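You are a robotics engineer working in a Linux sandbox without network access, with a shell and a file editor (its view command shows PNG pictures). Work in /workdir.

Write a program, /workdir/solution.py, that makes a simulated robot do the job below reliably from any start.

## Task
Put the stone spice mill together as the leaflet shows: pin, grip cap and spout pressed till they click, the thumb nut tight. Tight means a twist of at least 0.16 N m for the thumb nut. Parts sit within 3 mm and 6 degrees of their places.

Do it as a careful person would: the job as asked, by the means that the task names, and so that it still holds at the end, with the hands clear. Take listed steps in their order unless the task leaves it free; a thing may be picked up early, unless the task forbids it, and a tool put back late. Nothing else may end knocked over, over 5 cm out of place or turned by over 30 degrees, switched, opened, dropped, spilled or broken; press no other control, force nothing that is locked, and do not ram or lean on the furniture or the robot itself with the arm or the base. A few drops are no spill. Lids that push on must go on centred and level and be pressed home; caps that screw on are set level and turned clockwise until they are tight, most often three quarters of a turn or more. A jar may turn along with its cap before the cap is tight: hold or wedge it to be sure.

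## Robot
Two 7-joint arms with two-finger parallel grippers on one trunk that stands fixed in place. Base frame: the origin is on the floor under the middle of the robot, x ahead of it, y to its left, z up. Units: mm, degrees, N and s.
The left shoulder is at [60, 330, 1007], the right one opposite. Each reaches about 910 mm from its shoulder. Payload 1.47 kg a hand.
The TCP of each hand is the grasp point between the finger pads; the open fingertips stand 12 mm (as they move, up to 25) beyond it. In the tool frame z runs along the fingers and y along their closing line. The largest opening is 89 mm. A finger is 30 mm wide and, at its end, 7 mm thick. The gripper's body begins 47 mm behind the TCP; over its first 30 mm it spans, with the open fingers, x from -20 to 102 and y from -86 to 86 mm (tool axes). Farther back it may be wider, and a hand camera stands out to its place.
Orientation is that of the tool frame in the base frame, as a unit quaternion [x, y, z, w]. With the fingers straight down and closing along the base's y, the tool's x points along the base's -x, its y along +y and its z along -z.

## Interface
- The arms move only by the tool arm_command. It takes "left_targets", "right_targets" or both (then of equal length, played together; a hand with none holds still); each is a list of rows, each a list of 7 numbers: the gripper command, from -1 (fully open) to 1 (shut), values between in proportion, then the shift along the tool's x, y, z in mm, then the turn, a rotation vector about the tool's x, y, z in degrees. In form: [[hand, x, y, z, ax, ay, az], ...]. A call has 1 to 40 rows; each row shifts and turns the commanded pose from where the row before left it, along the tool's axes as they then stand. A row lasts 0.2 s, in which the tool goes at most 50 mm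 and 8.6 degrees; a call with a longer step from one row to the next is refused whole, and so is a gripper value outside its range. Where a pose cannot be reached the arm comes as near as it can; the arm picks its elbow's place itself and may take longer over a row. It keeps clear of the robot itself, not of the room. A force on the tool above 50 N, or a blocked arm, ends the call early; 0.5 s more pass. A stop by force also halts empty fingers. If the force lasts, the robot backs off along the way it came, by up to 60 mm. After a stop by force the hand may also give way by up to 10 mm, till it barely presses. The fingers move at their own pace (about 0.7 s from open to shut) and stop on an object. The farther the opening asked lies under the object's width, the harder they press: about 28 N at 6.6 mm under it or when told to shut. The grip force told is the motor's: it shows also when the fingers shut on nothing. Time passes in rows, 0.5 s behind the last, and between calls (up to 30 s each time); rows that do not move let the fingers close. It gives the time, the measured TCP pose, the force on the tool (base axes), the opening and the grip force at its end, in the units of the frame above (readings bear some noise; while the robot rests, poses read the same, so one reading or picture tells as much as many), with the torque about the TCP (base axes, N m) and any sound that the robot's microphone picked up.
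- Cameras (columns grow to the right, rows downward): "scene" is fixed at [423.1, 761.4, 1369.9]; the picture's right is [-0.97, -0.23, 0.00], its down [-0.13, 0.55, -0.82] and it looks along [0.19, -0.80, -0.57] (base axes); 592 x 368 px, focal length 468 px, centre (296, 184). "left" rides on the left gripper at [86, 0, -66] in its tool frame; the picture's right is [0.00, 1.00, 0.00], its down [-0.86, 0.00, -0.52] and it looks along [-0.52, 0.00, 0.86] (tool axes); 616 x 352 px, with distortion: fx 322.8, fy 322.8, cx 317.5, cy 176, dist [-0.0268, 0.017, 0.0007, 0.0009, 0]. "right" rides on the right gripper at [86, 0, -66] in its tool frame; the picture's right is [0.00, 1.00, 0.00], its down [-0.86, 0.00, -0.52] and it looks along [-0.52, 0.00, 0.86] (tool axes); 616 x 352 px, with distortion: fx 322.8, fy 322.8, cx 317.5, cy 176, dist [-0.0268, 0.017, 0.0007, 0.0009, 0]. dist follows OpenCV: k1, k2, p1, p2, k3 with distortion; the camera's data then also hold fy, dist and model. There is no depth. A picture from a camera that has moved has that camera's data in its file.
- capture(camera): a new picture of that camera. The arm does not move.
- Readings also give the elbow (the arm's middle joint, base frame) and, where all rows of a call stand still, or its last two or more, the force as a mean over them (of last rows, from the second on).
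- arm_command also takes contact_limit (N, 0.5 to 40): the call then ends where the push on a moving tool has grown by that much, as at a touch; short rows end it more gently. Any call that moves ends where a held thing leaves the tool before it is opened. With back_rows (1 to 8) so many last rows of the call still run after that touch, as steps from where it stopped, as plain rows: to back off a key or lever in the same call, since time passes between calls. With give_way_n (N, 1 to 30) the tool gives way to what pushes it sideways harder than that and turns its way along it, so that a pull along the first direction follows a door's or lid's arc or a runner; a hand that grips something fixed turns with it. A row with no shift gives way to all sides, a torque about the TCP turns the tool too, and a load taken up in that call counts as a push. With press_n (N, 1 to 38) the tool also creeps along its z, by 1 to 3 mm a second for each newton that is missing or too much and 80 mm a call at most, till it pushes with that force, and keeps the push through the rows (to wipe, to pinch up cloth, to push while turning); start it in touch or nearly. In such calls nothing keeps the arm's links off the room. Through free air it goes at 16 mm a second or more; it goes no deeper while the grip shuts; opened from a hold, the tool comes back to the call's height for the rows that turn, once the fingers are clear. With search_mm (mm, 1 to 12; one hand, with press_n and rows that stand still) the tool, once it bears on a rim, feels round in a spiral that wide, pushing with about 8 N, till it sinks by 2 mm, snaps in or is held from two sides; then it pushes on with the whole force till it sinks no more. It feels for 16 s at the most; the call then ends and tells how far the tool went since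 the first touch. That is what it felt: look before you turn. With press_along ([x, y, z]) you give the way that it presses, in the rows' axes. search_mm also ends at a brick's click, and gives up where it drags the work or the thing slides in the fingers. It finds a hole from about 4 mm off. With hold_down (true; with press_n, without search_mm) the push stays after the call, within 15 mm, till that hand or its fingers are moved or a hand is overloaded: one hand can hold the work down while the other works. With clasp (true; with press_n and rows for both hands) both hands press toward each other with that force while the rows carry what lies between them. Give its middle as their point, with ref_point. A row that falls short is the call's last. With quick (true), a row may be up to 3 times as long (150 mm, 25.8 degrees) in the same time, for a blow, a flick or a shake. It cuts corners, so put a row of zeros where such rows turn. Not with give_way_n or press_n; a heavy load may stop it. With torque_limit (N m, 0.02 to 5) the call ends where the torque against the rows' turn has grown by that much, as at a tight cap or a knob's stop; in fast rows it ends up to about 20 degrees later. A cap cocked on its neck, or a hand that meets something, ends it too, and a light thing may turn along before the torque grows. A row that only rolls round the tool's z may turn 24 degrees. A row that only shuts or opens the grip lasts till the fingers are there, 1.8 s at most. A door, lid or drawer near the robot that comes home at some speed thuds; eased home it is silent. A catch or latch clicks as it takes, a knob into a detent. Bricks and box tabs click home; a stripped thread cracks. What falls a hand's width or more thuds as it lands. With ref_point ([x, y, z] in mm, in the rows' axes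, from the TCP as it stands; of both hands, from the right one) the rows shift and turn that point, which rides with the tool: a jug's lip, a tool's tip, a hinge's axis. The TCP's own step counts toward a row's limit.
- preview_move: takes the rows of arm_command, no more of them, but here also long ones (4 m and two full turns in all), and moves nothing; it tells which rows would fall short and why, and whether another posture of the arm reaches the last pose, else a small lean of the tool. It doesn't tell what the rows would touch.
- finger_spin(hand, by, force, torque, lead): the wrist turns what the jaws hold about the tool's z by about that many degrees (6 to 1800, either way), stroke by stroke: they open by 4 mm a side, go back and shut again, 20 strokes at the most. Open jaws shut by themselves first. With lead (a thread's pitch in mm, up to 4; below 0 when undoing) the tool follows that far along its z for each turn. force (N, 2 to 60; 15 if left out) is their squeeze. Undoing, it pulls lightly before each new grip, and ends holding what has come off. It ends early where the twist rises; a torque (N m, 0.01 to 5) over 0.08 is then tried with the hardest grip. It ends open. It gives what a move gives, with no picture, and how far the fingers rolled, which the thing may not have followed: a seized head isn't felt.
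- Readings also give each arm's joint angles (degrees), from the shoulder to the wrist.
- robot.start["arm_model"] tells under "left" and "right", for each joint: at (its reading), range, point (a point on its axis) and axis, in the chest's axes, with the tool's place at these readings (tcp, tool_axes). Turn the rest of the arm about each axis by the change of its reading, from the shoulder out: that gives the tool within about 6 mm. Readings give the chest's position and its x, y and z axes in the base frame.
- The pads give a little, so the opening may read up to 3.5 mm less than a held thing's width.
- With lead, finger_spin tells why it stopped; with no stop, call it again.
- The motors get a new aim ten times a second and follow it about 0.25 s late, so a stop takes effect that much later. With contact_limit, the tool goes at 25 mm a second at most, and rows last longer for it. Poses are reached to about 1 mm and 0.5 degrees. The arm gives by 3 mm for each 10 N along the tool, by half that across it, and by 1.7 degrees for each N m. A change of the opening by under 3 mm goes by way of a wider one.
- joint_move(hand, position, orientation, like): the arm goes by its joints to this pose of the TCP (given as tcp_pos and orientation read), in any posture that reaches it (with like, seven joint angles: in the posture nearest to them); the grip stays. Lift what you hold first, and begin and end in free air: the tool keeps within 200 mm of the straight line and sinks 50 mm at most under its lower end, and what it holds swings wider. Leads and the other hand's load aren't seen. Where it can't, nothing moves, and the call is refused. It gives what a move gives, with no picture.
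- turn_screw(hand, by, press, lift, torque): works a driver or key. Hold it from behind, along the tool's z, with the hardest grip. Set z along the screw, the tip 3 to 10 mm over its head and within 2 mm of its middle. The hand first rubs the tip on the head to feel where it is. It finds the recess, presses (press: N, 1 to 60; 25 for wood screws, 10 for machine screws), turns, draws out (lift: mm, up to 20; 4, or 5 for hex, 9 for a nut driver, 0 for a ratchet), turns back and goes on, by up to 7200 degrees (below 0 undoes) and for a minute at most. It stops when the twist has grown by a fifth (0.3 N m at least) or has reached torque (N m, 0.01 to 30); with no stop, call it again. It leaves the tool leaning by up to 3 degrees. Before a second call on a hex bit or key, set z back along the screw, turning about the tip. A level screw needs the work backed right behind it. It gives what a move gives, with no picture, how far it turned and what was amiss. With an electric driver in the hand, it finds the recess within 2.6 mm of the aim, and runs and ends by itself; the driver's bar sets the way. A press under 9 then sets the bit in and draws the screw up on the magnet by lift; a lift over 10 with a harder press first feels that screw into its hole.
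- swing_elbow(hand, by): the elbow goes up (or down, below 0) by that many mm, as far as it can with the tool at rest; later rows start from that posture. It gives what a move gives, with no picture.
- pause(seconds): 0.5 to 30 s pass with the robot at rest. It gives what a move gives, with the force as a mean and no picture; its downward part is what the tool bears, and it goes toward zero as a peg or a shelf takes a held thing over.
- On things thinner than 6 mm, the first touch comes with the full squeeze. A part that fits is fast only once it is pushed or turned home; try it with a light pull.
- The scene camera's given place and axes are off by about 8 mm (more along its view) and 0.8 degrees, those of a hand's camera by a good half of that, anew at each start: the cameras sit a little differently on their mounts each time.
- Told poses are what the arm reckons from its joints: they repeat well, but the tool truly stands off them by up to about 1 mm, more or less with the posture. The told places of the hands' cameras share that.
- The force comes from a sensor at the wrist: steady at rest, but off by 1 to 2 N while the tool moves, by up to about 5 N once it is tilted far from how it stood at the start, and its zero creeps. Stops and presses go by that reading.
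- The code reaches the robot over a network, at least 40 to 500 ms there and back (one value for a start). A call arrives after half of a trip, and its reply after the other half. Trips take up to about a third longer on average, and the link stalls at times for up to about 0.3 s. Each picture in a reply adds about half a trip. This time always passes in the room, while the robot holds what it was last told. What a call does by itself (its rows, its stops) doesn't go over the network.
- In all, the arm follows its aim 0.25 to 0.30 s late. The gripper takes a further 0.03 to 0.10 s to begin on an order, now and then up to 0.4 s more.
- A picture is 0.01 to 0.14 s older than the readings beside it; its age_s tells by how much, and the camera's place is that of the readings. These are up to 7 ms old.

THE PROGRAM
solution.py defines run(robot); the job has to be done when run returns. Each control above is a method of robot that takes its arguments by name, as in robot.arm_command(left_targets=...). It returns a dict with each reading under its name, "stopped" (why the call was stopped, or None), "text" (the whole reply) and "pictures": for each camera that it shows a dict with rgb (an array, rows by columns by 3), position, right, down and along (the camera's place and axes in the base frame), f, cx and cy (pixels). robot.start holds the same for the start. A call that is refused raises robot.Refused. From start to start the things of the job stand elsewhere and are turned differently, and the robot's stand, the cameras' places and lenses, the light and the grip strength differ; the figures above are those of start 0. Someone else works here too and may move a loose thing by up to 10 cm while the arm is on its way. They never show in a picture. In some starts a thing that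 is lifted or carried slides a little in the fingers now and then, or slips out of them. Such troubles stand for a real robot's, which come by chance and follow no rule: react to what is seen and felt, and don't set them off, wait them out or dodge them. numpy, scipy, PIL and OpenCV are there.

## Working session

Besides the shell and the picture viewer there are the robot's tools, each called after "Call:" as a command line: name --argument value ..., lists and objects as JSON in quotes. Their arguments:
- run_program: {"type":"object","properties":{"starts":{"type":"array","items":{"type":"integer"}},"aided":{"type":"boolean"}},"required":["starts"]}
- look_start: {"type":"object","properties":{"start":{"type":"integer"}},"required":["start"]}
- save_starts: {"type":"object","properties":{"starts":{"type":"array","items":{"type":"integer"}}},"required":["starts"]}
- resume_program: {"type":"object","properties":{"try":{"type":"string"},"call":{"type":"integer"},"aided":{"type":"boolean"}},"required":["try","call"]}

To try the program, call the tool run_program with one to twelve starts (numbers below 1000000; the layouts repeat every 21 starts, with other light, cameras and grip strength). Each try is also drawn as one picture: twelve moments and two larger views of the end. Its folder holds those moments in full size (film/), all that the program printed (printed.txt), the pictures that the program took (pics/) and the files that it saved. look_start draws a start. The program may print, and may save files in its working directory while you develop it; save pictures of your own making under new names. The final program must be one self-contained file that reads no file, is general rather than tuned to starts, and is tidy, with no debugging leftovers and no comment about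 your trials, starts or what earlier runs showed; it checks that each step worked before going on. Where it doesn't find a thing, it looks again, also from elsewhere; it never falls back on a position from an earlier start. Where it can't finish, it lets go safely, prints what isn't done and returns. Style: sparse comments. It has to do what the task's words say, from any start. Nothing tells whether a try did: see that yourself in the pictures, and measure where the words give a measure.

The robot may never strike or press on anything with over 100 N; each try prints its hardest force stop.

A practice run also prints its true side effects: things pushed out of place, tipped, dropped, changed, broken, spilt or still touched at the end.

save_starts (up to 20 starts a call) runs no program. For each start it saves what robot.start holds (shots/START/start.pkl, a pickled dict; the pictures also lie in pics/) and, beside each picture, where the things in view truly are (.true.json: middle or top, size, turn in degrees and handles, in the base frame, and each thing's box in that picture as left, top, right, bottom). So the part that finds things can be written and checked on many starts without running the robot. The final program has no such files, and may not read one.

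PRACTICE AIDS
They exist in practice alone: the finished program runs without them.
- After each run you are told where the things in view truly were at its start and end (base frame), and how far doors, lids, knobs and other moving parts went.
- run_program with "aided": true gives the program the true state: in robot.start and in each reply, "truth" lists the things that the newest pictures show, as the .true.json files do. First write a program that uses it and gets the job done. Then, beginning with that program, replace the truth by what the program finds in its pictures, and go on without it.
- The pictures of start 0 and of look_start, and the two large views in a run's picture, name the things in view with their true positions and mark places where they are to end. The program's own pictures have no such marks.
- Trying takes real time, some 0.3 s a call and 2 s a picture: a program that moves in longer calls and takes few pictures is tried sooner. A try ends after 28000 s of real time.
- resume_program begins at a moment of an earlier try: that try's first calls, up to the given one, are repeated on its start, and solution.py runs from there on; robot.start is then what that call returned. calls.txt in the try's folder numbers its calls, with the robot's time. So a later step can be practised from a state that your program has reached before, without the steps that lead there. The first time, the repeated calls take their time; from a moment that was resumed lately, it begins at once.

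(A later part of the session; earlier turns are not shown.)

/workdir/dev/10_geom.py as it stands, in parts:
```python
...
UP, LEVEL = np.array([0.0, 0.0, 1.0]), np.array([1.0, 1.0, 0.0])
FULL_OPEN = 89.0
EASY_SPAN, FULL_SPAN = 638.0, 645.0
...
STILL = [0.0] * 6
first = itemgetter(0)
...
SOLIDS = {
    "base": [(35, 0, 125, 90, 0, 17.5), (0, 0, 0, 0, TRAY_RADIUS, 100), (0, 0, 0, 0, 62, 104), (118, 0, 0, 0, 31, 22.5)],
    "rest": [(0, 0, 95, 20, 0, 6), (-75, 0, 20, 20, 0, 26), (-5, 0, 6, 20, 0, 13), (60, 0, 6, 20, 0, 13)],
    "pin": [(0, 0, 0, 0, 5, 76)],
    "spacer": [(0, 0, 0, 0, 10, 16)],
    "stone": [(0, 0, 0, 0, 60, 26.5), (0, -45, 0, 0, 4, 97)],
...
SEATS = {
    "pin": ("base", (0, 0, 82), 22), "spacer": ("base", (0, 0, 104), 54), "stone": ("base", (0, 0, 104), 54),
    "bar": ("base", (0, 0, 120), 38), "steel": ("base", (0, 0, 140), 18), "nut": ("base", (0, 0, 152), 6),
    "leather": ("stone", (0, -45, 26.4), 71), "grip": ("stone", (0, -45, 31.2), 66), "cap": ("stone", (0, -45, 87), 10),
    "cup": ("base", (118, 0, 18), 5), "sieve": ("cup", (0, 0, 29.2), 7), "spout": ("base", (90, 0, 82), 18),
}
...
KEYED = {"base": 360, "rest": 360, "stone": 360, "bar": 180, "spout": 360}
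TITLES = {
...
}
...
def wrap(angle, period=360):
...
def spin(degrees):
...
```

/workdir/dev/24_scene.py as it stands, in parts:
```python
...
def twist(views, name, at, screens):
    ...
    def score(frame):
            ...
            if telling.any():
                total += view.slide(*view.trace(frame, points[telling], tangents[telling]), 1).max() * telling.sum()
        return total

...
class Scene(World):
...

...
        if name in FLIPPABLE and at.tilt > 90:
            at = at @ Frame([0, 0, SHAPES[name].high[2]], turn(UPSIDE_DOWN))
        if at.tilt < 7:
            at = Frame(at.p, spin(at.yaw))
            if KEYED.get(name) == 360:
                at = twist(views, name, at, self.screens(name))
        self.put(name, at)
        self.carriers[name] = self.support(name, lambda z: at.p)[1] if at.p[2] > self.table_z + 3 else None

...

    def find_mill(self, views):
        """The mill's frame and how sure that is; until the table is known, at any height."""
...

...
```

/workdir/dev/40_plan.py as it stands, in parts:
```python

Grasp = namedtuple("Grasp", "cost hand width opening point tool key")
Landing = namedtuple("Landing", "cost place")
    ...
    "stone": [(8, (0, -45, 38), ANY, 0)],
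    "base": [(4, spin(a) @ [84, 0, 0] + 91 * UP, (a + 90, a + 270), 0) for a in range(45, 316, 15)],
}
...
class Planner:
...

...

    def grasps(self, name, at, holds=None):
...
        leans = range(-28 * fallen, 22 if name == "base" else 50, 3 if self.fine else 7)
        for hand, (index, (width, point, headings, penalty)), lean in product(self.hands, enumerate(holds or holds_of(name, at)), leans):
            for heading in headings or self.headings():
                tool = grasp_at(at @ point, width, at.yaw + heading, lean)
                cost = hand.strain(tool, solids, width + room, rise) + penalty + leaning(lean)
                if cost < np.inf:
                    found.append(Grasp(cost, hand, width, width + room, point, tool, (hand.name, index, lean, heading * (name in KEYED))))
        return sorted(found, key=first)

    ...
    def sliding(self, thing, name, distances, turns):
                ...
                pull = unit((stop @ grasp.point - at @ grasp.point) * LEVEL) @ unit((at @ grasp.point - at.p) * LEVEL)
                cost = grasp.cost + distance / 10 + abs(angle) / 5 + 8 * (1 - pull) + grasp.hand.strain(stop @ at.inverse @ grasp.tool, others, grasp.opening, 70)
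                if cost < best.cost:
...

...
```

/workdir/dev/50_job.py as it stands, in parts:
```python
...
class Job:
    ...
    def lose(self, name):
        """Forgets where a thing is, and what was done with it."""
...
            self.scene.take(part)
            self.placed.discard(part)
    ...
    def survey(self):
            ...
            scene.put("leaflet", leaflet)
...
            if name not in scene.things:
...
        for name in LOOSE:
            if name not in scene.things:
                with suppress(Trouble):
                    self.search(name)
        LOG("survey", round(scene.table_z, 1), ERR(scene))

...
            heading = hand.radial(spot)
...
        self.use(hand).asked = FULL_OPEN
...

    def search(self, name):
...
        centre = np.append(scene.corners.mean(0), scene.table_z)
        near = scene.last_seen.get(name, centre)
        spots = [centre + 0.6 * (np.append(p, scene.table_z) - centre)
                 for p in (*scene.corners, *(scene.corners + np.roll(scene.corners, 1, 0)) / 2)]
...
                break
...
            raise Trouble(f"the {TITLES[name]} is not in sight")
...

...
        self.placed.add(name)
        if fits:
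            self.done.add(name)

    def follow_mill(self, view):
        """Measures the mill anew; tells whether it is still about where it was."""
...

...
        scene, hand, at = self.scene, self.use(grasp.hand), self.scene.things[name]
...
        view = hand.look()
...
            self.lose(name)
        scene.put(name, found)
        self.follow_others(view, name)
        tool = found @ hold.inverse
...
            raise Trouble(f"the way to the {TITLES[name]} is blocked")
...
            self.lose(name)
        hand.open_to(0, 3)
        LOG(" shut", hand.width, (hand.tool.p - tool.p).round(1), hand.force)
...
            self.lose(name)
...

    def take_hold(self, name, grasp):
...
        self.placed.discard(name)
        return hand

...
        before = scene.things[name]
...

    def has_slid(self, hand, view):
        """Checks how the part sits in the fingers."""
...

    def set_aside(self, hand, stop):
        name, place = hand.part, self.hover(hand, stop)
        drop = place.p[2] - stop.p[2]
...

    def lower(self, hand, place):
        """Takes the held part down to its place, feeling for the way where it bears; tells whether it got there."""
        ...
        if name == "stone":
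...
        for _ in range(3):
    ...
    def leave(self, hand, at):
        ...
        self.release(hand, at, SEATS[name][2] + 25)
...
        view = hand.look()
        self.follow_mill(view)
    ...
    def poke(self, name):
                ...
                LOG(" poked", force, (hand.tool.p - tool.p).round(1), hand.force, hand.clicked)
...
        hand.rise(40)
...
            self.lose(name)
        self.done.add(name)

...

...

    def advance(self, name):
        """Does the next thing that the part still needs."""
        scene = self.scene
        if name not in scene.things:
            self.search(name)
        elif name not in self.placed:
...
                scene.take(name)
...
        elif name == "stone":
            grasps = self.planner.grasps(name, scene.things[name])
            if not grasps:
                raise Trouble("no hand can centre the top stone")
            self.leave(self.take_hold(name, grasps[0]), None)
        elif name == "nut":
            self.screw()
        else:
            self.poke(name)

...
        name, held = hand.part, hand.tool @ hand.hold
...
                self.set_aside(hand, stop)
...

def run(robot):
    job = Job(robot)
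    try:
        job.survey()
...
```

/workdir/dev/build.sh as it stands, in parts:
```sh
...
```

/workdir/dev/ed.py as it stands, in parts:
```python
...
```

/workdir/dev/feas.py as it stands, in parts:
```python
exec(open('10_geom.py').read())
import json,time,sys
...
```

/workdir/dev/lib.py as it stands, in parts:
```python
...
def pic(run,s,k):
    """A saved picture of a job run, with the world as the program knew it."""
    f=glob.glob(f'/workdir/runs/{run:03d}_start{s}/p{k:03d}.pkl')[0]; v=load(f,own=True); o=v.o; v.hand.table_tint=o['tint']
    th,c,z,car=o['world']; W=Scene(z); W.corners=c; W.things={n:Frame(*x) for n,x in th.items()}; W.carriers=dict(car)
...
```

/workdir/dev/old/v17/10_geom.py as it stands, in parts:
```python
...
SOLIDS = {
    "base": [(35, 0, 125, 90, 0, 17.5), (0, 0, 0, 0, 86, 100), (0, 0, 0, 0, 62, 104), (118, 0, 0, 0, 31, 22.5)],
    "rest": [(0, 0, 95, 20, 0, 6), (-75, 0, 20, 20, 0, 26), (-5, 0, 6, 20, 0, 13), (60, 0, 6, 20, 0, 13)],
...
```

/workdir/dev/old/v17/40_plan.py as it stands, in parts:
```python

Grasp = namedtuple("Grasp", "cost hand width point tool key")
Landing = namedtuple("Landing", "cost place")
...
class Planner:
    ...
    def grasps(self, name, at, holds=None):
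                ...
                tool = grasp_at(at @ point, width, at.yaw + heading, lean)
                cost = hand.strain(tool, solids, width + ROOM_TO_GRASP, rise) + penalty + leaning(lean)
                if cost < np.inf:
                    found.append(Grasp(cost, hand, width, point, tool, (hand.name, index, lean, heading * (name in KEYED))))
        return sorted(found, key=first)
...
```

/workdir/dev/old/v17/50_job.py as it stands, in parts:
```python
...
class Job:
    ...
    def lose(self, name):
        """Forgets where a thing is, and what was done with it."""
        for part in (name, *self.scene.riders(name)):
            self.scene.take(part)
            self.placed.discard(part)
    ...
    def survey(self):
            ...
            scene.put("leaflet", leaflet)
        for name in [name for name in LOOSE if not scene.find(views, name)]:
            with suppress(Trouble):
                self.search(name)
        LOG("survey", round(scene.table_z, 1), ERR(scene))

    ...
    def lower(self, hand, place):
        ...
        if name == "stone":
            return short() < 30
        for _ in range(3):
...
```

```bash
cd /workdir/dev; export OMP_NUM_THREADS=1; cat > e1.py <<'E'
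from ed import *
f='24_scene.py'
between(f,'    def find(self, views, name','    def find_mill','''    def note(self, views, name, at):
        """Enters a thing that was found, the plainest way up that it can be described."""
        if name in FLIPPABLE and at.tilt > 90:
            at = at @ Frame([0, 0, SHAPES[name].high[2]], turn(UPSIDE_DOWN))
        if at.tilt < 7:
            at = Frame(at.p, spin(at.yaw))
            if KEYED.get(name) == 360:
                at = twist(views, name, at, self.screens(name))
        self.put(name, at)
        self.carriers[name] = self.support(name, lambda z: at.p)[1] if at.p[2] > self.table_z + 3 else None

    def find(self, views, name, least=0.28):
        sure, at = self.locate(views, name, False)
        LOG("find", name, round(sure, 2), at and at.p.round(1), at and POSE(name, at))
        if sure > least:
            self.note(views, name, at)

''')
f='40_plan.py'
sub(f,'"cost hand width point tool key"','"cost hand width opening point tool key"')
sub(f,'''        leans = range(-28 * fallen''','''        room = ROOM_TO_RELEASE if self.fine or name == "base" else ROOM_TO_GRASP
        leans = range(-28 * fallen''')
sub(f,'hand.strain(tool, solids, width + ROOM_TO_GRASP, rise)','hand.strain(tool, solids, width + room, rise)')
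sub(f,'Grasp(cost, hand, width, point, tool,','Grasp(cost, hand, width, width + room, point, tool,')
sub(f,'others, grasp.width + 14, 70)','others, grasp.opening, 70)')
sub(f,'[84, 0, 0] + 89 * UP','[84, 0, 0] + 91 * UP')
f='50_job.py'
sub(f,'''        for name in [name for name in LOOSE if not scene.find(views, name)]:
            with suppress(Trouble):
                self.search(name)
''','''        for least, name in product((0.45, 0.28), LOOSE):
            if name not in scene.things:
                scene.find(views, name, least)
        for name in LOOSE:
            if name not in scene.things:
                with suppress(Trouble):
                    self.search(name)
''')
between(f,'    def search(self, name):','    def follow_mill','''    def view_of(self, name, spot, shift, lowest):
        """A picture of a spot, shifted to the side, from as low as is safe with the named thing anywhere below."""
        scene, solids, options = self.scene, self.scene.solids(), []
        for hand, height in product(self.hands, range(lowest, 351, 40)):
            heading = hand.radial(spot)
            place = spot * LEVEL + spin(heading) @ [-70, shift, scene.table_z + height]
            tool = hand.within_reach(Frame(place, attitude(heading, 31)))
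            balls = hand.balls(tool, FULL_OPEN)
            close = max(0, 20 + SHAPES[name].high[2] - scene.gap(balls, solids)) + scene.overhang(balls)
            options.append((height + 10 * close + np.linalg.norm(spot - hand.shoulder) + 150 * hand.parked, hand, tool))
        _, hand, tool = min(options, key=first)
        self.use(hand).asked = FULL_OPEN
        hand.travel(tool)
        return hand.look()

    def search(self, name):
        """Looks for a thing where it was last seen, then over the whole table; any glimpse is checked from two sides."""
        scene, best = self.scene, (0, None, None)
        centre = np.append(scene.corners.mean(0), scene.table_z)
        near = scene.last_seen.get(name, centre)
        spots = [centre + 0.6 * (np.append(p, scene.table_z) - centre)
                 for p in (*scene.corners, *(scene.corners + np.roll(scene.corners, 1, 0)) / 2)]
        for spot in [near, *sorted(spots, key=lambda p: np.linalg.norm(p - near))]:
            views = [self.view_of(name, spot, 0, 230)]
            if spot is near:
                self.follow_mill(views[0])
            sure, at = scene.locate(views, name, True)
            LOG("glimpse", name, round(sure, 2), at and at.p.round(1), at and round(at.tilt), at and POSE(name, at))
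            if spot is near or sure > 0.2 and (best[1] is None or np.linalg.norm(at.p - best[1].p) > 30):
                views = [self.view_of(name, at.p if sure > 0.2 else spot, shift, 130) for shift in (-100, 100)] + views
                best = max(best, (*scene.locate(views, name, True), views), key=first)
                LOG("checked", name, round(best[0], 2), best[1] and (best[1].p.round(1), round(best[1].tilt), POSE(name, best[1])))
            if best[0] > 0.4:
                break
        if best[0] < 0.22:
            raise Trouble(f"the {TITLES[name]} is not in sight")
        scene.note(best[2], name, best[1])
        at, seat = scene.things[name], name in SEATS and scene.seat(name)
        if seat and at.tilt < 6 and np.linalg.norm(at.p - seat.p) < (15 if name == "stone" else 4):
            self.seated(name, name not in (*CLICKS, "nut", "stone"))

    def seated(self, name, fits):
        self.scene.carriers[name] = "stone" if name == "bar" else SEATS[name][0]
        self.placed.add(name)
        if fits:
            self.done.add(name)

''')
between(f,'    def take_hold(self','    def has_slid','''    def close_on(self, name, grasp):
        """Measures a thing from just above, goes down and shuts the fingers on it."""
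        scene, hand, at = self.scene, self.use(grasp.hand), self.scene.things[name]
        hold, hand.asked, fallen = grasp.tool.inverse @ at, grasp.opening, at.tilt > 6
        heights = (at @ SHAPES[name].points)[:, 2] - (at @ grasp.point)[2]
        hand.travel(hand.within_reach(grasp.tool + max(self.planner.rise(name, at), heights.max() + 15) * UP, FULL_SPAN))
        view = hand.look()
        found, sure = scene.track(view, name, at, swing=12 if name == "stone" else 6 * (name in KEYED or fallen))
        LOG(" pick", name, (found.p - at.p).round(1), round(wrap(found.yaw - at.yaw), 1), round(sure, 2), POSE(name, found) if fallen else OFF(name, found))
        if sure < min(FAINT.get(name, 0.3), 0.2 if fallen else 1):
            self.lose(name)
        scene.put(name, found)
        self.follow_others(view, name)
        tool = found @ hold.inverse
        if scene.gap(hand.balls(tool, hand.asked), self.planner.obstacles(name, at)) < -0.5:
            raise Trouble(f"the way to the {TITLES[name]} is blocked")
        hand.descend(tool - 2.5 * (0 < -heights.min() < 2.2) * UP)
        if hand.tool.p[2] > tool.p[2] + (5 if fallen else 2.5):
            self.lose(name)
        hand.open_to(0, 3)
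        LOG(" shut", hand.width, (hand.tool.p - tool.p).round(1), hand.force)
        if not max(0.8, grasp.width - 4.5 - 3 * fallen) < hand.width < grasp.width + 3 + 4 * fallen:
            self.lose(name)
        return hand, centred(hand.tool.inverse @ found, hold, grasp.point)

    def take_hold(self, name, grasp):
        hand, hand.hold = self.close_on(name, grasp)
        hand.part, hand.span = name, hand.width
        self.scene.take(name)
        self.placed.discard(name)
        return hand

    def slide(self, move):
        """Draws the stone or the mill along the table."""
        scene, name = self.scene, move.name
        hand, hold = self.close_on(name, move.grasp)
        before = scene.things[name]
        hand.move(Frame(hand.aim.p + (move.stop @ hold.inverse.p - hand.aim.p) * LEVEL, move.stop.R @ hold.R.T), 4, rest=2)
        LOG(" slid", name, hand.force, hand.torque, hand.width, hand.stopped)
        after = hand.tool @ hold
        scene.put(name, Frame([*after.p[:2], before.p[2]], spin(after.yaw)))
        hand.asked = move.grasp.opening
        hand.move(hand.within_reach(hand.aim + 75 * UP, FULL_SPAN), 12, wait=3, rest=2)
        if name == "base":
            self.find_mill(hand)
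        else:
            scene.take(name)

''')
sub(f,'''        for part in (name, *self.scene.riders(name)):
''','''        for part in () if name == "base" else (name, *self.scene.riders(name)):
''')
between(f,'    def set_aside(self','    def lower(','''    def set_aside(self, hand, stop):
        name, place = hand.part, self.hover(hand, stop)
        drop = place.p[2] - stop.p[2]
        hand.descend(place @ hand.hold.inverse - (0 if drop else 4) * UP, (4,), limit=3)
        LOG(" aside", name, round(place.tilt), (hand.tool @ hand.hold.p - place.p).round(1), hand.force)
        self.release(hand, Frame(stop.p, place.R), np.ptp((place @ SHAPES[name].points)[:, 2]) + 15)

''')
sub(f,'return short() < 30','return short() < 40')
sub(f,'''        scene.carriers[name] = "stone" if name == "bar" else SEATS[name][0]
        self.placed.add(name)
        view = hand.look()''','''        self.seated(name, False)
        view = hand.look()''')
sub(f,'''        hand.rise(40)
        if not hand.clicked:
            raise Trouble(f"the {TITLES[name]} did not click")
''','''        home = hand.clicked or -2.5 < hand.tool.p[2] - tool.p[2] < 0.8
        hand.rise(40)
        if not home:
            self.lose(name)
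''')
between(f,'    def advance(self','\n\ndef run(','''    def carry_out(self, move):
        if move.slide:
            return self.slide(move)
        at = self.scene.things[move.name]
        hand = self.take_hold(move.name, move.grasp)
        hand.rise(self.planner.rise(move.name, at), 8)
        if move.stop is None:
            return self.insert(hand)
        self.set_aside(hand, move.stop)
        if at.tilt > 6:
            self.scene.take(move.name)

    def advance(self, name):
        """Does the next thing that the part still needs."""
        scene = self.scene
        if name not in scene.things:
            self.search(name)
        elif name not in self.placed:
            move = self.planner.choose(name)
            if move.grasp is None:
                scene.take(name)
                raise Trouble(f"no hand can get at the {TITLES[name]}")
            self.carry_out(move)
        elif name == "stone":
            grasps = self.planner.grasps(name, scene.things[name])
            if not grasps:
                raise Trouble("no hand can centre the top stone")
            self.leave(self.take_hold(name, grasps[0]), None)
        elif name == "nut":
            self.screw()
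        else:
            self.poke(name)

    def put_down(self, hand):
        name, held = hand.part, hand.tool @ hand.hold
        for spot, yaw in product(self.planner.free_spots(name, held.p)[:6], range(0, 360, 30)):
            stop = posed(name, spin(yaw) @ (held.R if held.tilt > 6 else spin(held.yaw)), spot, self.scene.table_z)
            if self.planner.landing(name, hand, hand.hold, hand.span + 1.5, stop).cost < 25:
                self.set_aside(hand, stop)
                return self.scene.take(name)
        raise Trouble(f"there is no room to put the {TITLES[name]} down")

    def recover(self):
        """Empties the hands safely and lifts them clear."""
        for hand in self.hands:
            if not hand.parked:
                if not hand.part and hand.asked < hand.width:
                    hand.open_to(min(hand.width + ROOM_TO_RELEASE, FULL_OPEN))
                hand.rise(np.clip(self.scene.table_z + 260 - hand.tool.p[2], 0, 90))
                if hand.part:
                    self.put_down(hand)

    def assemble(self):
        effort, shaken = Counter(), False
        while name := next((name for name in SEATS if name not in self.done), None):
            effort[name] += 1
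            if effort[name] > 40:
                raise Trouble(f"the {TITLES[name]} could not be fitted")
            try:
                if shaken:
                    self.recover()
                shaken = False
                self.advance(name)
            except (Trouble, self.robot.Refused) as trouble:
                print(f"{TITLES[name]}: {trouble}")
                LOG("TROUBLE", name, trouble, WHERE(self, name))
                effort[name] += 3
                shaken = True
''')
f='40_plan.py'
sub(f,'''    def grasps(self, name, at, holds=None):
        fallen, rise, found = at.tilt > 6, self.rise(name, at), []
        solids = self.scene.solids([name] * fallen)
        if name == "base":
            solids = solids[solids[:, 5] != SOLIDS["base"][1][4]]
''','''    def obstacles(self, name, at):
        """What the fingers have to stay clear of as they take hold of a thing."""
        solids = self.scene.solids([name] * (at.tilt > 6))
        return solids[solids[:, 5] != TRAY_RADIUS] if name == "base" else solids

    def grasps(self, name, at, holds=None):
        fallen, rise, solids, found = at.tilt > 6, self.rise(name, at), self.obstacles(name, at), []
''')
f='10_geom.py'
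sub(f,'(0, 0, 0, 0, 86, 100)','(0, 0, 0, 0, TRAY_RADIUS, 100)')
sub(f,'STILL = [0.0] * 6','TRAY_RADIUS = 86\nSTILL = [0.0] * 6')
E
python3 e1.py && ./build.sh; tail -5 ../runs/017_start0/log.txt; tail -4 ../runs/017_start12/log.txt;  grep -n "find\|TROUBLE" ../runs/017_start{0,12,3}/log.txt | grep -v " p9 find" | cut -c1-200 | head -30
```

```text
    ~~~~~~~~~~~~^^
  File "solution.py", line 1635, in assemble
    raise Trouble(f"the {TITLES[name]} could not be fitted")
<run_path>.Trouble: the leather washer could not be fitted

  File "solution.py", line 1635, in assemble
    raise Trouble(f"the {TITLES[name]} could not be fitted")
<run_path>.Trouble: the flour sieve could not be fitted

../runs/017_start0/log.txt:63:274s #83 p27 find nut 0.51 [ 631.6 -146.3  730.6] 0 None
../runs/017_start0/log.txt:64:274s #83 p27 TROUBLE nut the thumb nut has been moved 
../runs/017_start0/log.txt:107:528s #157 p33 TROUBLE leather the leather washer slipped out of the fingers 
../runs/017_start0/log.txt:108:534s #160 p34 find leather 0.56 [ 624.5 -213.4  730.6] 0 None
../runs/017_start0/log.txt:110:534s #160 p34 TROUBLE leather no hand can take the leather washer to its place 
../runs/017_start0/log.txt:112:546s #161 p34 TROUBLE leather no hand can take the leather washer to its place 
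../runs/017_start0/log.txt:114:557s #162 p34 TROUBLE leather no hand can take the leather washer to its place 
../runs/017_start0/log.txt:116:568s #163 p34 TROUBLE leather no hand can take the leather washer to its place 
../runs/017_start0/log.txt:118:578s #164 p34 TROUBLE leather no hand can take the leather washer to its place 
../runs/017_start0/log.txt:120:589s #165 p34 TROUBLE leather no hand can take the leather washer to its place 
../runs/017_start0/log.txt:122:599s #166 p34 TROUBLE leather no hand can take the leather washer to its place 
../runs/017_start0/log.txt:124:609s #167 p34 TROUBLE leather no hand can take the leather washer to its place 
../runs/017_start12/log.txt:141:555s #201 p43 TROUBLE sieve the flour sieve slipped out of the fingers 
../runs/017_start12/log.txt:142:560s #204 p44 find sieve 0.47 [ 638.2 -148.5  729.3] 0 None
../runs/017_start12/log.txt:145:564s #206 p45 find sieve 0.2 [ 635.2 -152.5  729.3] 0 None
../runs/017_start12/log.txt:146:564s #206 p45 TROUBLE sieve the flour sieve is not where it should be 
../runs/017_start12/log.txt:147:571s #209 p46 find sieve 0.44 [ 637.3 -146.8  729.3] 0 None
../runs/017_start12/log.txt:150:575s #211 p47 find sieve 0.19 [ 635.3 -152.3  729.3] 0 None
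../runs/017_start12/log.txt:151:575s #211 p47 TROUBLE sieve the flour sieve is not where it should be 
../runs/017_start12/log.txt:152:581s #214 p48 find sieve 0.52 [ 641.6 -146.1  750. ] 180 None
../runs/017_start12/log.txt:154:581s #214 p48 TROUBLE sieve no hand can take the flour sieve to its place 
../runs/017_start12/log.txt:156:602s #215 p48 TROUBLE sieve no hand can take the flour sieve to its place 
../runs/017_start12/log.txt:158:623s #216 p48 TROUBLE sieve no hand can take the flour sieve to its place 
../runs/017_start12/log.txt:160:644s #217 p48 TROUBLE sieve no hand can take the flour sieve to its place 
../runs/017_start3/log.txt:34:146s #49 p16 TROUBLE stone the top stone slipped out of the fingers 
../runs/017_start3/log.txt:35:151s #52 p17 find stone 0.53 [868.3 233.  730.1] 0 None
../runs/017_start3/log.txt:38:156s #54 p18 find stone 0.42 [870.2 233.3 730.1] 0 None
../runs/017_start3/log.txt:39:156s #54 p18 TROUBLE stone the top stone has been moved 
../runs/017_start3/log.txt:41:162s #56 p18 TROUBLE stone no hand can take the top stone to its place 
../runs/017_start3/log.txt:43:164s #57 p18 TROUBLE stone no hand can take the top stone to its place 
```

```bash
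cd /workdir/dev; export OMP_NUM_THREADS=1; cat > e1.py <<'E'
from ed import *
f='50_job.py'
sub(f,'''            if spot is near:
                self.follow_mill(views[0])
''','')
sub(f,'''                    self.recover()
                shaken = False
''','''                    self.recover()
                    self.find_mill(self.use(min(self.hands, key=lambda hand: hand.parked)))
                shaken = False
''')
E
python3 e1.py; ./build.sh; cat > t22.py <<'E'
from lib import *
def views(run,s,ks):
    out=[pic(run,s,k) for k in ks]; return [v for v,_ in out],out[-1][1]
for s,name,ks in ((0,'leather',[34]),(12,'sieve',[44]),(12,'sieve',[45,44]),(12,'sieve',[47,48,44]),(3,'stone',[17]),(3,'stone',[18,17])):
    V,W=views(17,s,ks); W.things.pop(name,None); _TR.clear(); [_TR.update(v.truth) for v in V]
    t=time.time(); sure,at=W.locate(V,name,True); W.note(V,name,at); at=W.things[name]
    print(s,name,ks,round(sure,2),at.p,round(at.tilt),POSE(name,at),OFF(name,at),W.carriers[name],f'{time.time()-t:.0f}s',flush=True)
E
python3 t22.py
```

```text
Traceback (most recent call last):
  File "/workdir/dev/t22.py", line 5, in <module>
    V,W=views(17,s,ks); W.things.pop(name,None); _TR.clear(); [_TR.update(v.truth) for v in V]
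                                                 ^^^
NameError: name '_TR' is not defined
```

```bash
cd /workdir/dev; export OMP_NUM_THREADS=1; cat > t23.py <<'E'
from lib import *
def survey_views(run,s):
    v10,W=pic(run,s,10); H={}
    for k in range(10,60):
        try: v,_=pic(run,s,k)
        except IndexError: break
        H.setdefault(v.hand.name,(v.hand.mount,v.hand.table_tint))
    V=[]
    for k in (0,1,4,5,6,9):
        v,_=pic(run,s,k); v.hand.mount,v.hand.table_tint=H.get(v.hand.name,(v.hand.mount,v.hand.table_tint)); V.append(v)
    return V,W
if __name__=='__main__':
  LOOSE=("stone", "rest", "cup", "sieve", "spout", "bar", "grip", "cap", "nut", "spacer", "pin", "steel", "leather")
  for s in sys.argv[2:]:
    V,W=survey_views(int(sys.argv[1]),s); W.things={k:W.things[k] for k in ('base','leaflet') if k in W.things}; W.carriers={}
    _TR.clear(); [_TR.update(v.truth) for v in V]; t=time.time(); out=[]
    for least,n in product((.45,.28),LOOSE):
        if n not in W.things:
            sure,at=W.locate(V,n,False)
            if sure>least: W.note(V,n,at); out.append(f'{n} {sure:.2f}/{ERR(W).get(n)}'+(f'/y{wrap(_TR[n].yaw-W.things[n].yaw,KEYED[n]):.0f}' if n in KEYED and n in _TR else ''))
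            elif least<.4: out.append(f'{n} MISSING {sure:.2f}')
    print(s,' '.join(out),f'{time.time()-t:.0f}s',flush=True)
E
python3 t23.py 17 11 0 3 12
```

```text
Traceback (most recent call last):
  File "/workdir/dev/t23.py", line 16, in <module>
    _TR.clear(); [_TR.update(v.truth) for v in V]; t=time.time(); out=[]
    ^^^
NameError: name '_TR' is not defined
```

```bash
cd /workdir/dev; export OMP_NUM_THREADS=1; echo 'TR=_TR' >> lib.py; sed -i 's/_TR/TR/g' t22.py t23.py; (python3 t22.py > /tmp/a.txt 2>&1 &) ; python3 t23.py 17 11 0 3 12; cat /tmp/a.txt
```

```text
Traceback (most recent call last):
  File "/workdir/dev/t23.py", line 19, in <module>
    sure,at=W.locate(V,n,False)
            ~~~~~~~~^^^^^^^^^^^
  File "/workdir/dev/24_scene.py", line 224, in locate
    found = self.candidates(views, name, turns, screens, floor)
  File "/workdir/dev/24_scene.py", line 191, in candidates
    tone = view.tone(name) * ~taken if floor else view.tone(name)
           ~~~~~~~~~^^^^^^
  File "/workdir/dev/20_sight.py", line 205, in tone
    red, green = np.moveaxis(self.tint - self.hand.table_tint, -1, 0)
                             ~~~~~~~~~~^~~~~~~~~~~~~~~~~~~~~~
TypeError: unsupported operand type(s) for -: 'float' and 'NoneType'
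```

```bash
cd /workdir/dev; export OMP_NUM_THREADS=1; cat > t23.py <<'E'
from lib import *
def offline_survey(run,s):
    W=Scene(730); seen={}; fing={}; H=[]
    for n,k0 in (('left',0),('right',5)):
        h=FH(n); h.mount=MOUNT; H.append(h)
        V=[load(f'/workdir/runs/{run:03d}_start{s}/p{k:03d}.pkl',h) for k in range(k0,k0+5)]
        seen[h]=[V[0],V[1],V[4]]; fing[h]=V[1:4]; calibrate(h,fing[h]); h.table_tint=table_tint(seen[h],730)
    views=sum(seen.values(),[]); TR.clear(); [TR.update(v.truth) for v in views]
    sure,mill=W.find_mill([seen[h][k] for k in (1,2,0) for h in H])
    W.table_z=np.mean([calibrate(h,fing[h],seen[h],mill).p[2] for h in H])+.4
    W.put('base',refine(views,'base',Frame([*mill.p[:2],W.table_z],mill.R),[2,2,0,0,0,2])); W.find_table(views)
    q,lf=W.find_leaflet(views)
    if q>.6: W.put('leaflet',lf)
    return views,W
if __name__=='__main__':
  for s in sys.argv[2:]:
    V,W=offline_survey(int(sys.argv[1]),s); t=time.time(); out=[]
    for least,n in product((.45,.28),LOOSE):
        if n not in W.things:
            sure,at=W.locate(V,n,False)
            if sure>least: W.note(V,n,at); out.append(f'{n} {sure:.2f}/{ERR(W).get(n)}'+(f'/y{wrap(TR[n].yaw-W.things[n].yaw,KEYED[n]):.0f}' if n in KEYED and n in TR else ''))
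            elif least<.4: out.append(f'{n} MISSING {sure:.2f}')
    print(s,' '.join(out),f'{time.time()-t:.0f}s',flush=True)
E
python3 t23.py 17 11 0 3 12; cat /tmp/a.txt
```

```text
11 stone 0.48/0.6/y0 rest 0.72/None cup 0.54/1.7 sieve 0.61/2.4 spout 0.72/1.9/y0 bar 0.70/1.0/y-0 grip 0.78/1.5 cap 0.70/0.6 spacer 0.78/1.0 pin 0.91/1.6 steel 0.90/2.0 leather 1.46/2.7 nut 0.29/1.2 14s
0 stone 0.51/1.5/y-0 rest 0.70/0.8/y0 cup 0.53/1.3 sieve 0.60/1.1 spout 0.82/1.1/y0 bar 0.67/0.9/y-0 grip 0.74/0.8 cap 0.81/1.1 nut 0.61/1.3 spacer 0.77/0.7 pin 0.84/1.6 steel 1.44/0.6 leather 1.61/0.9 13s
3 stone 0.49/0.7/y0 cup 0.49/1.1 sieve 0.64/0.9 spout 0.79/1.1/y-0 bar 0.73/1.0/y0 grip 0.67/0.7 cap 0.85/0.6 nut 0.65/0.5 spacer 0.77/0.7 rest 0.39/1.9/y-2 pin 0.62/0.4 steel 1.06/0.8 leather 1.34/1.0 35s
12 stone 0.55/0.8/y-0 cup 0.49/0.8 sieve 0.63/1.4 spout 0.71/1.3/y1 bar 0.74/0.8/y0 grip 0.75/0.9 cap 0.77/1.1 nut 0.54/1.4 spacer 0.73/1.0 steel 0.51/13.8 leather 0.55/13.9 rest 0.41/3.9/y1 pin 0.95/1.3 29s
0 leather [34] 0.85 [ 625.22 -214.21  736.55] 0 true d[-0.2  0.2 -1.9] tilt180 true[-0.2  0.2 -1.6] tilt180 rest 0s
12 sieve [44] 0.52 [ 638.17 -149.06  749.96] 180 true d[-1.2 -0.9  9.4] tilt26 true[ -1.2  -0.9 -27. ] tilt26 None 0s
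12 sieve [45, 44] 0.41 [625.28  41.05 856.81] 90 true d[   1.6 -193.2 -107.8] tilt26 true[  11.7 -191.1 -133.8] tilt26 base 10s
12 sieve [47, 48, 44] 0.38 [ 638.62 -149.52  767.96] 180 true d[-1.6 -0.5 -8.6] tilt26 true[ -1.6  -0.5 -45. ] tilt26 None 13s
3 stone [17] 0.53 [869.4  233.25 730.14] 0 true d[ 0.6 -1.3 -0.4] tilt0 true[ 0.6 -1.3 -0.1] yaw0.0 None 0s
3 stone [18, 17] 0.48 [869.44 233.32 730.14] 0 true d[ 0.6 -1.3 -0.4] tilt0 true[ 0.6 -1.3 -0.1] yaw-179.8 None 11s
```

```bash
cd /workdir/dev; export OMP_NUM_THREADS=1; cat > t24.py <<'E'
from lib import *
out=[pic(17,3,k) for k in (18,17)]; V=[v for v,_ in out]; W=out[-1][1]; W.things.pop('stone',None); T=V[1].truth['stone']; ims=[]
for v in V:
    for fl in (0,180):
        fr=Frame([869.4,233.3,730.1],T.R@spin(fl)); p,t=v.outline(SHAPES['stone'],fr,W.screens()); k=p[:,2]>30
        print(fl,k.sum(),k.any() and v.slide(*v.trace(fr,p[k],t[k]),2).max(), k.any() and v.slide(*v.trace(fr,p[k],t[k]),1).max())
    ims.append(draw(v,[(SHAPES['stone'],Frame([869.4,233.3,730.1],T.R))],1))
    print(fit_stone(v,Frame([869.4,233.3,730.1]),3,90,W.screens())[0].yaw,T.yaw)
show(ims,2)
E
python3 t24.py
```

```text
0 0 False False
180 82 0.12749563 0.106391974
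56.7 -123.00000000000001
0 16 0.42498755 0.41690195
180 82 0.03848188 0.035416834
57.00000000000001 -123.00000000000001
```

```bash
cd /workdir/dev; export OMP_NUM_THREADS=1; cat > e1.py <<'E'
from ed import *
sub('24_scene.py','total += view.slide(*view.trace(frame, points[telling], tangents[telling]), 1).max() * telling.sum()','total += (view.slide(*view.trace(frame, points[telling], tangents[telling]), 1).max() - 0.15) * telling.sum()')
between('50_job.py','        for least, name in product((0.45, 0.28), LOOSE):','        LOG("survey"','''        for group in (LOOSE[:2], LOOSE[2:]):
            for least, name in product((0.45, 0.28), group):
                if name not in scene.things:
                    scene.find(views, name, least)
            for name in [name for name in group if name not in scene.things]:
                with suppress(Trouble):
                    self.search(name)
''')
E
python3 e1.py; cat > drop.py <<'E'

import random as _rnd
_DROPPED=set(); _R=_rnd.Random(); _travel=Hand.travel; _assemble=Job.assemble; _P=[DROP_P]
def _dropping(self,goal):
    if self.part and self.part not in _DROPPED:
        _DROPPED.add(self.part)
        if _R.random()<_P[0]:
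            poses=self.path(self.route(goal),25,7); k=max(1,int(len(poses)*_R.uniform(*DROP_AT))); self.parked=False
            rows=[]; a=self.aim; g=1.0
            for i,t in enumerate(poses[:k+2]):
                if i==k-1: g=float(1-2*(self.span+9)/FULL_OPEN)
                sh,sw=a.R.T@(t.p-a.p),turn_of(a.R.T@t.R); c=int(max(1,np.ceil(np.linalg.norm(sh)/45),np.ceil(np.linalg.norm(sw)/8.4)))
                rows+=[[g,*map(float,turn(sw*j/c).T@sh/c),*map(float,sw/c)] for j in range(c)]; a=t
            rows+=[[g]+STILL]*3
            for i in range(0,len(rows),40):
                self.note(self.robot.arm_command(**{f"{self.name}_targets": rows[i:i+40]})); TRACE(self,rows[i:i+40],{'drop':1})
                if self.stopped: break
            self.aim=self.tool; name,self.part=self.part,None; self.world.last_seen[name]=self.tool.p; self.asked=self.span+9
            LOG('DROP',name,k,len(poses),(poses[k-1].p-[0,0,730]).round())
            raise Trouble('test drop')
    return _travel(self,goal)
Hand.travel=_dropping
def _all(self):
    _R.seed(int(abs(self.robot.start['left_tcp_pos'][0]*1000+self.robot.start['pictures']['left']['f']*1e5))+DROP_SEED)
    for _ in range(4):
        try: return _assemble(self)
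        except Trouble as t:
            name=next(n for n in SEATS if n not in self.done); LOG('GIVEUP',name,t)
            if name in ('pin','stone'): raise
            self.done.add(name)
            if name=='cup': self.done.add('sieve')
            with suppress(Trouble): self.recover()
Job.assemble=_all
E
./build.sh; cp -r . /tmp/devbak 2>/dev/null; echo ok
```

```text
ok
```

```bash
cd /workdir/dev; (echo; echo "DROP_P, DROP_AT, DROP_SEED = 0.4, (0.1, 0.9), 1"; cat drop.py) > /tmp/x.py; ./build.sh /tmp/x.py; tail -3 ../solution.py
```

```text
            if name=='cup': self.done.add('sieve')
            with suppress(Trouble): self.recover()
Job.assemble=_all
```

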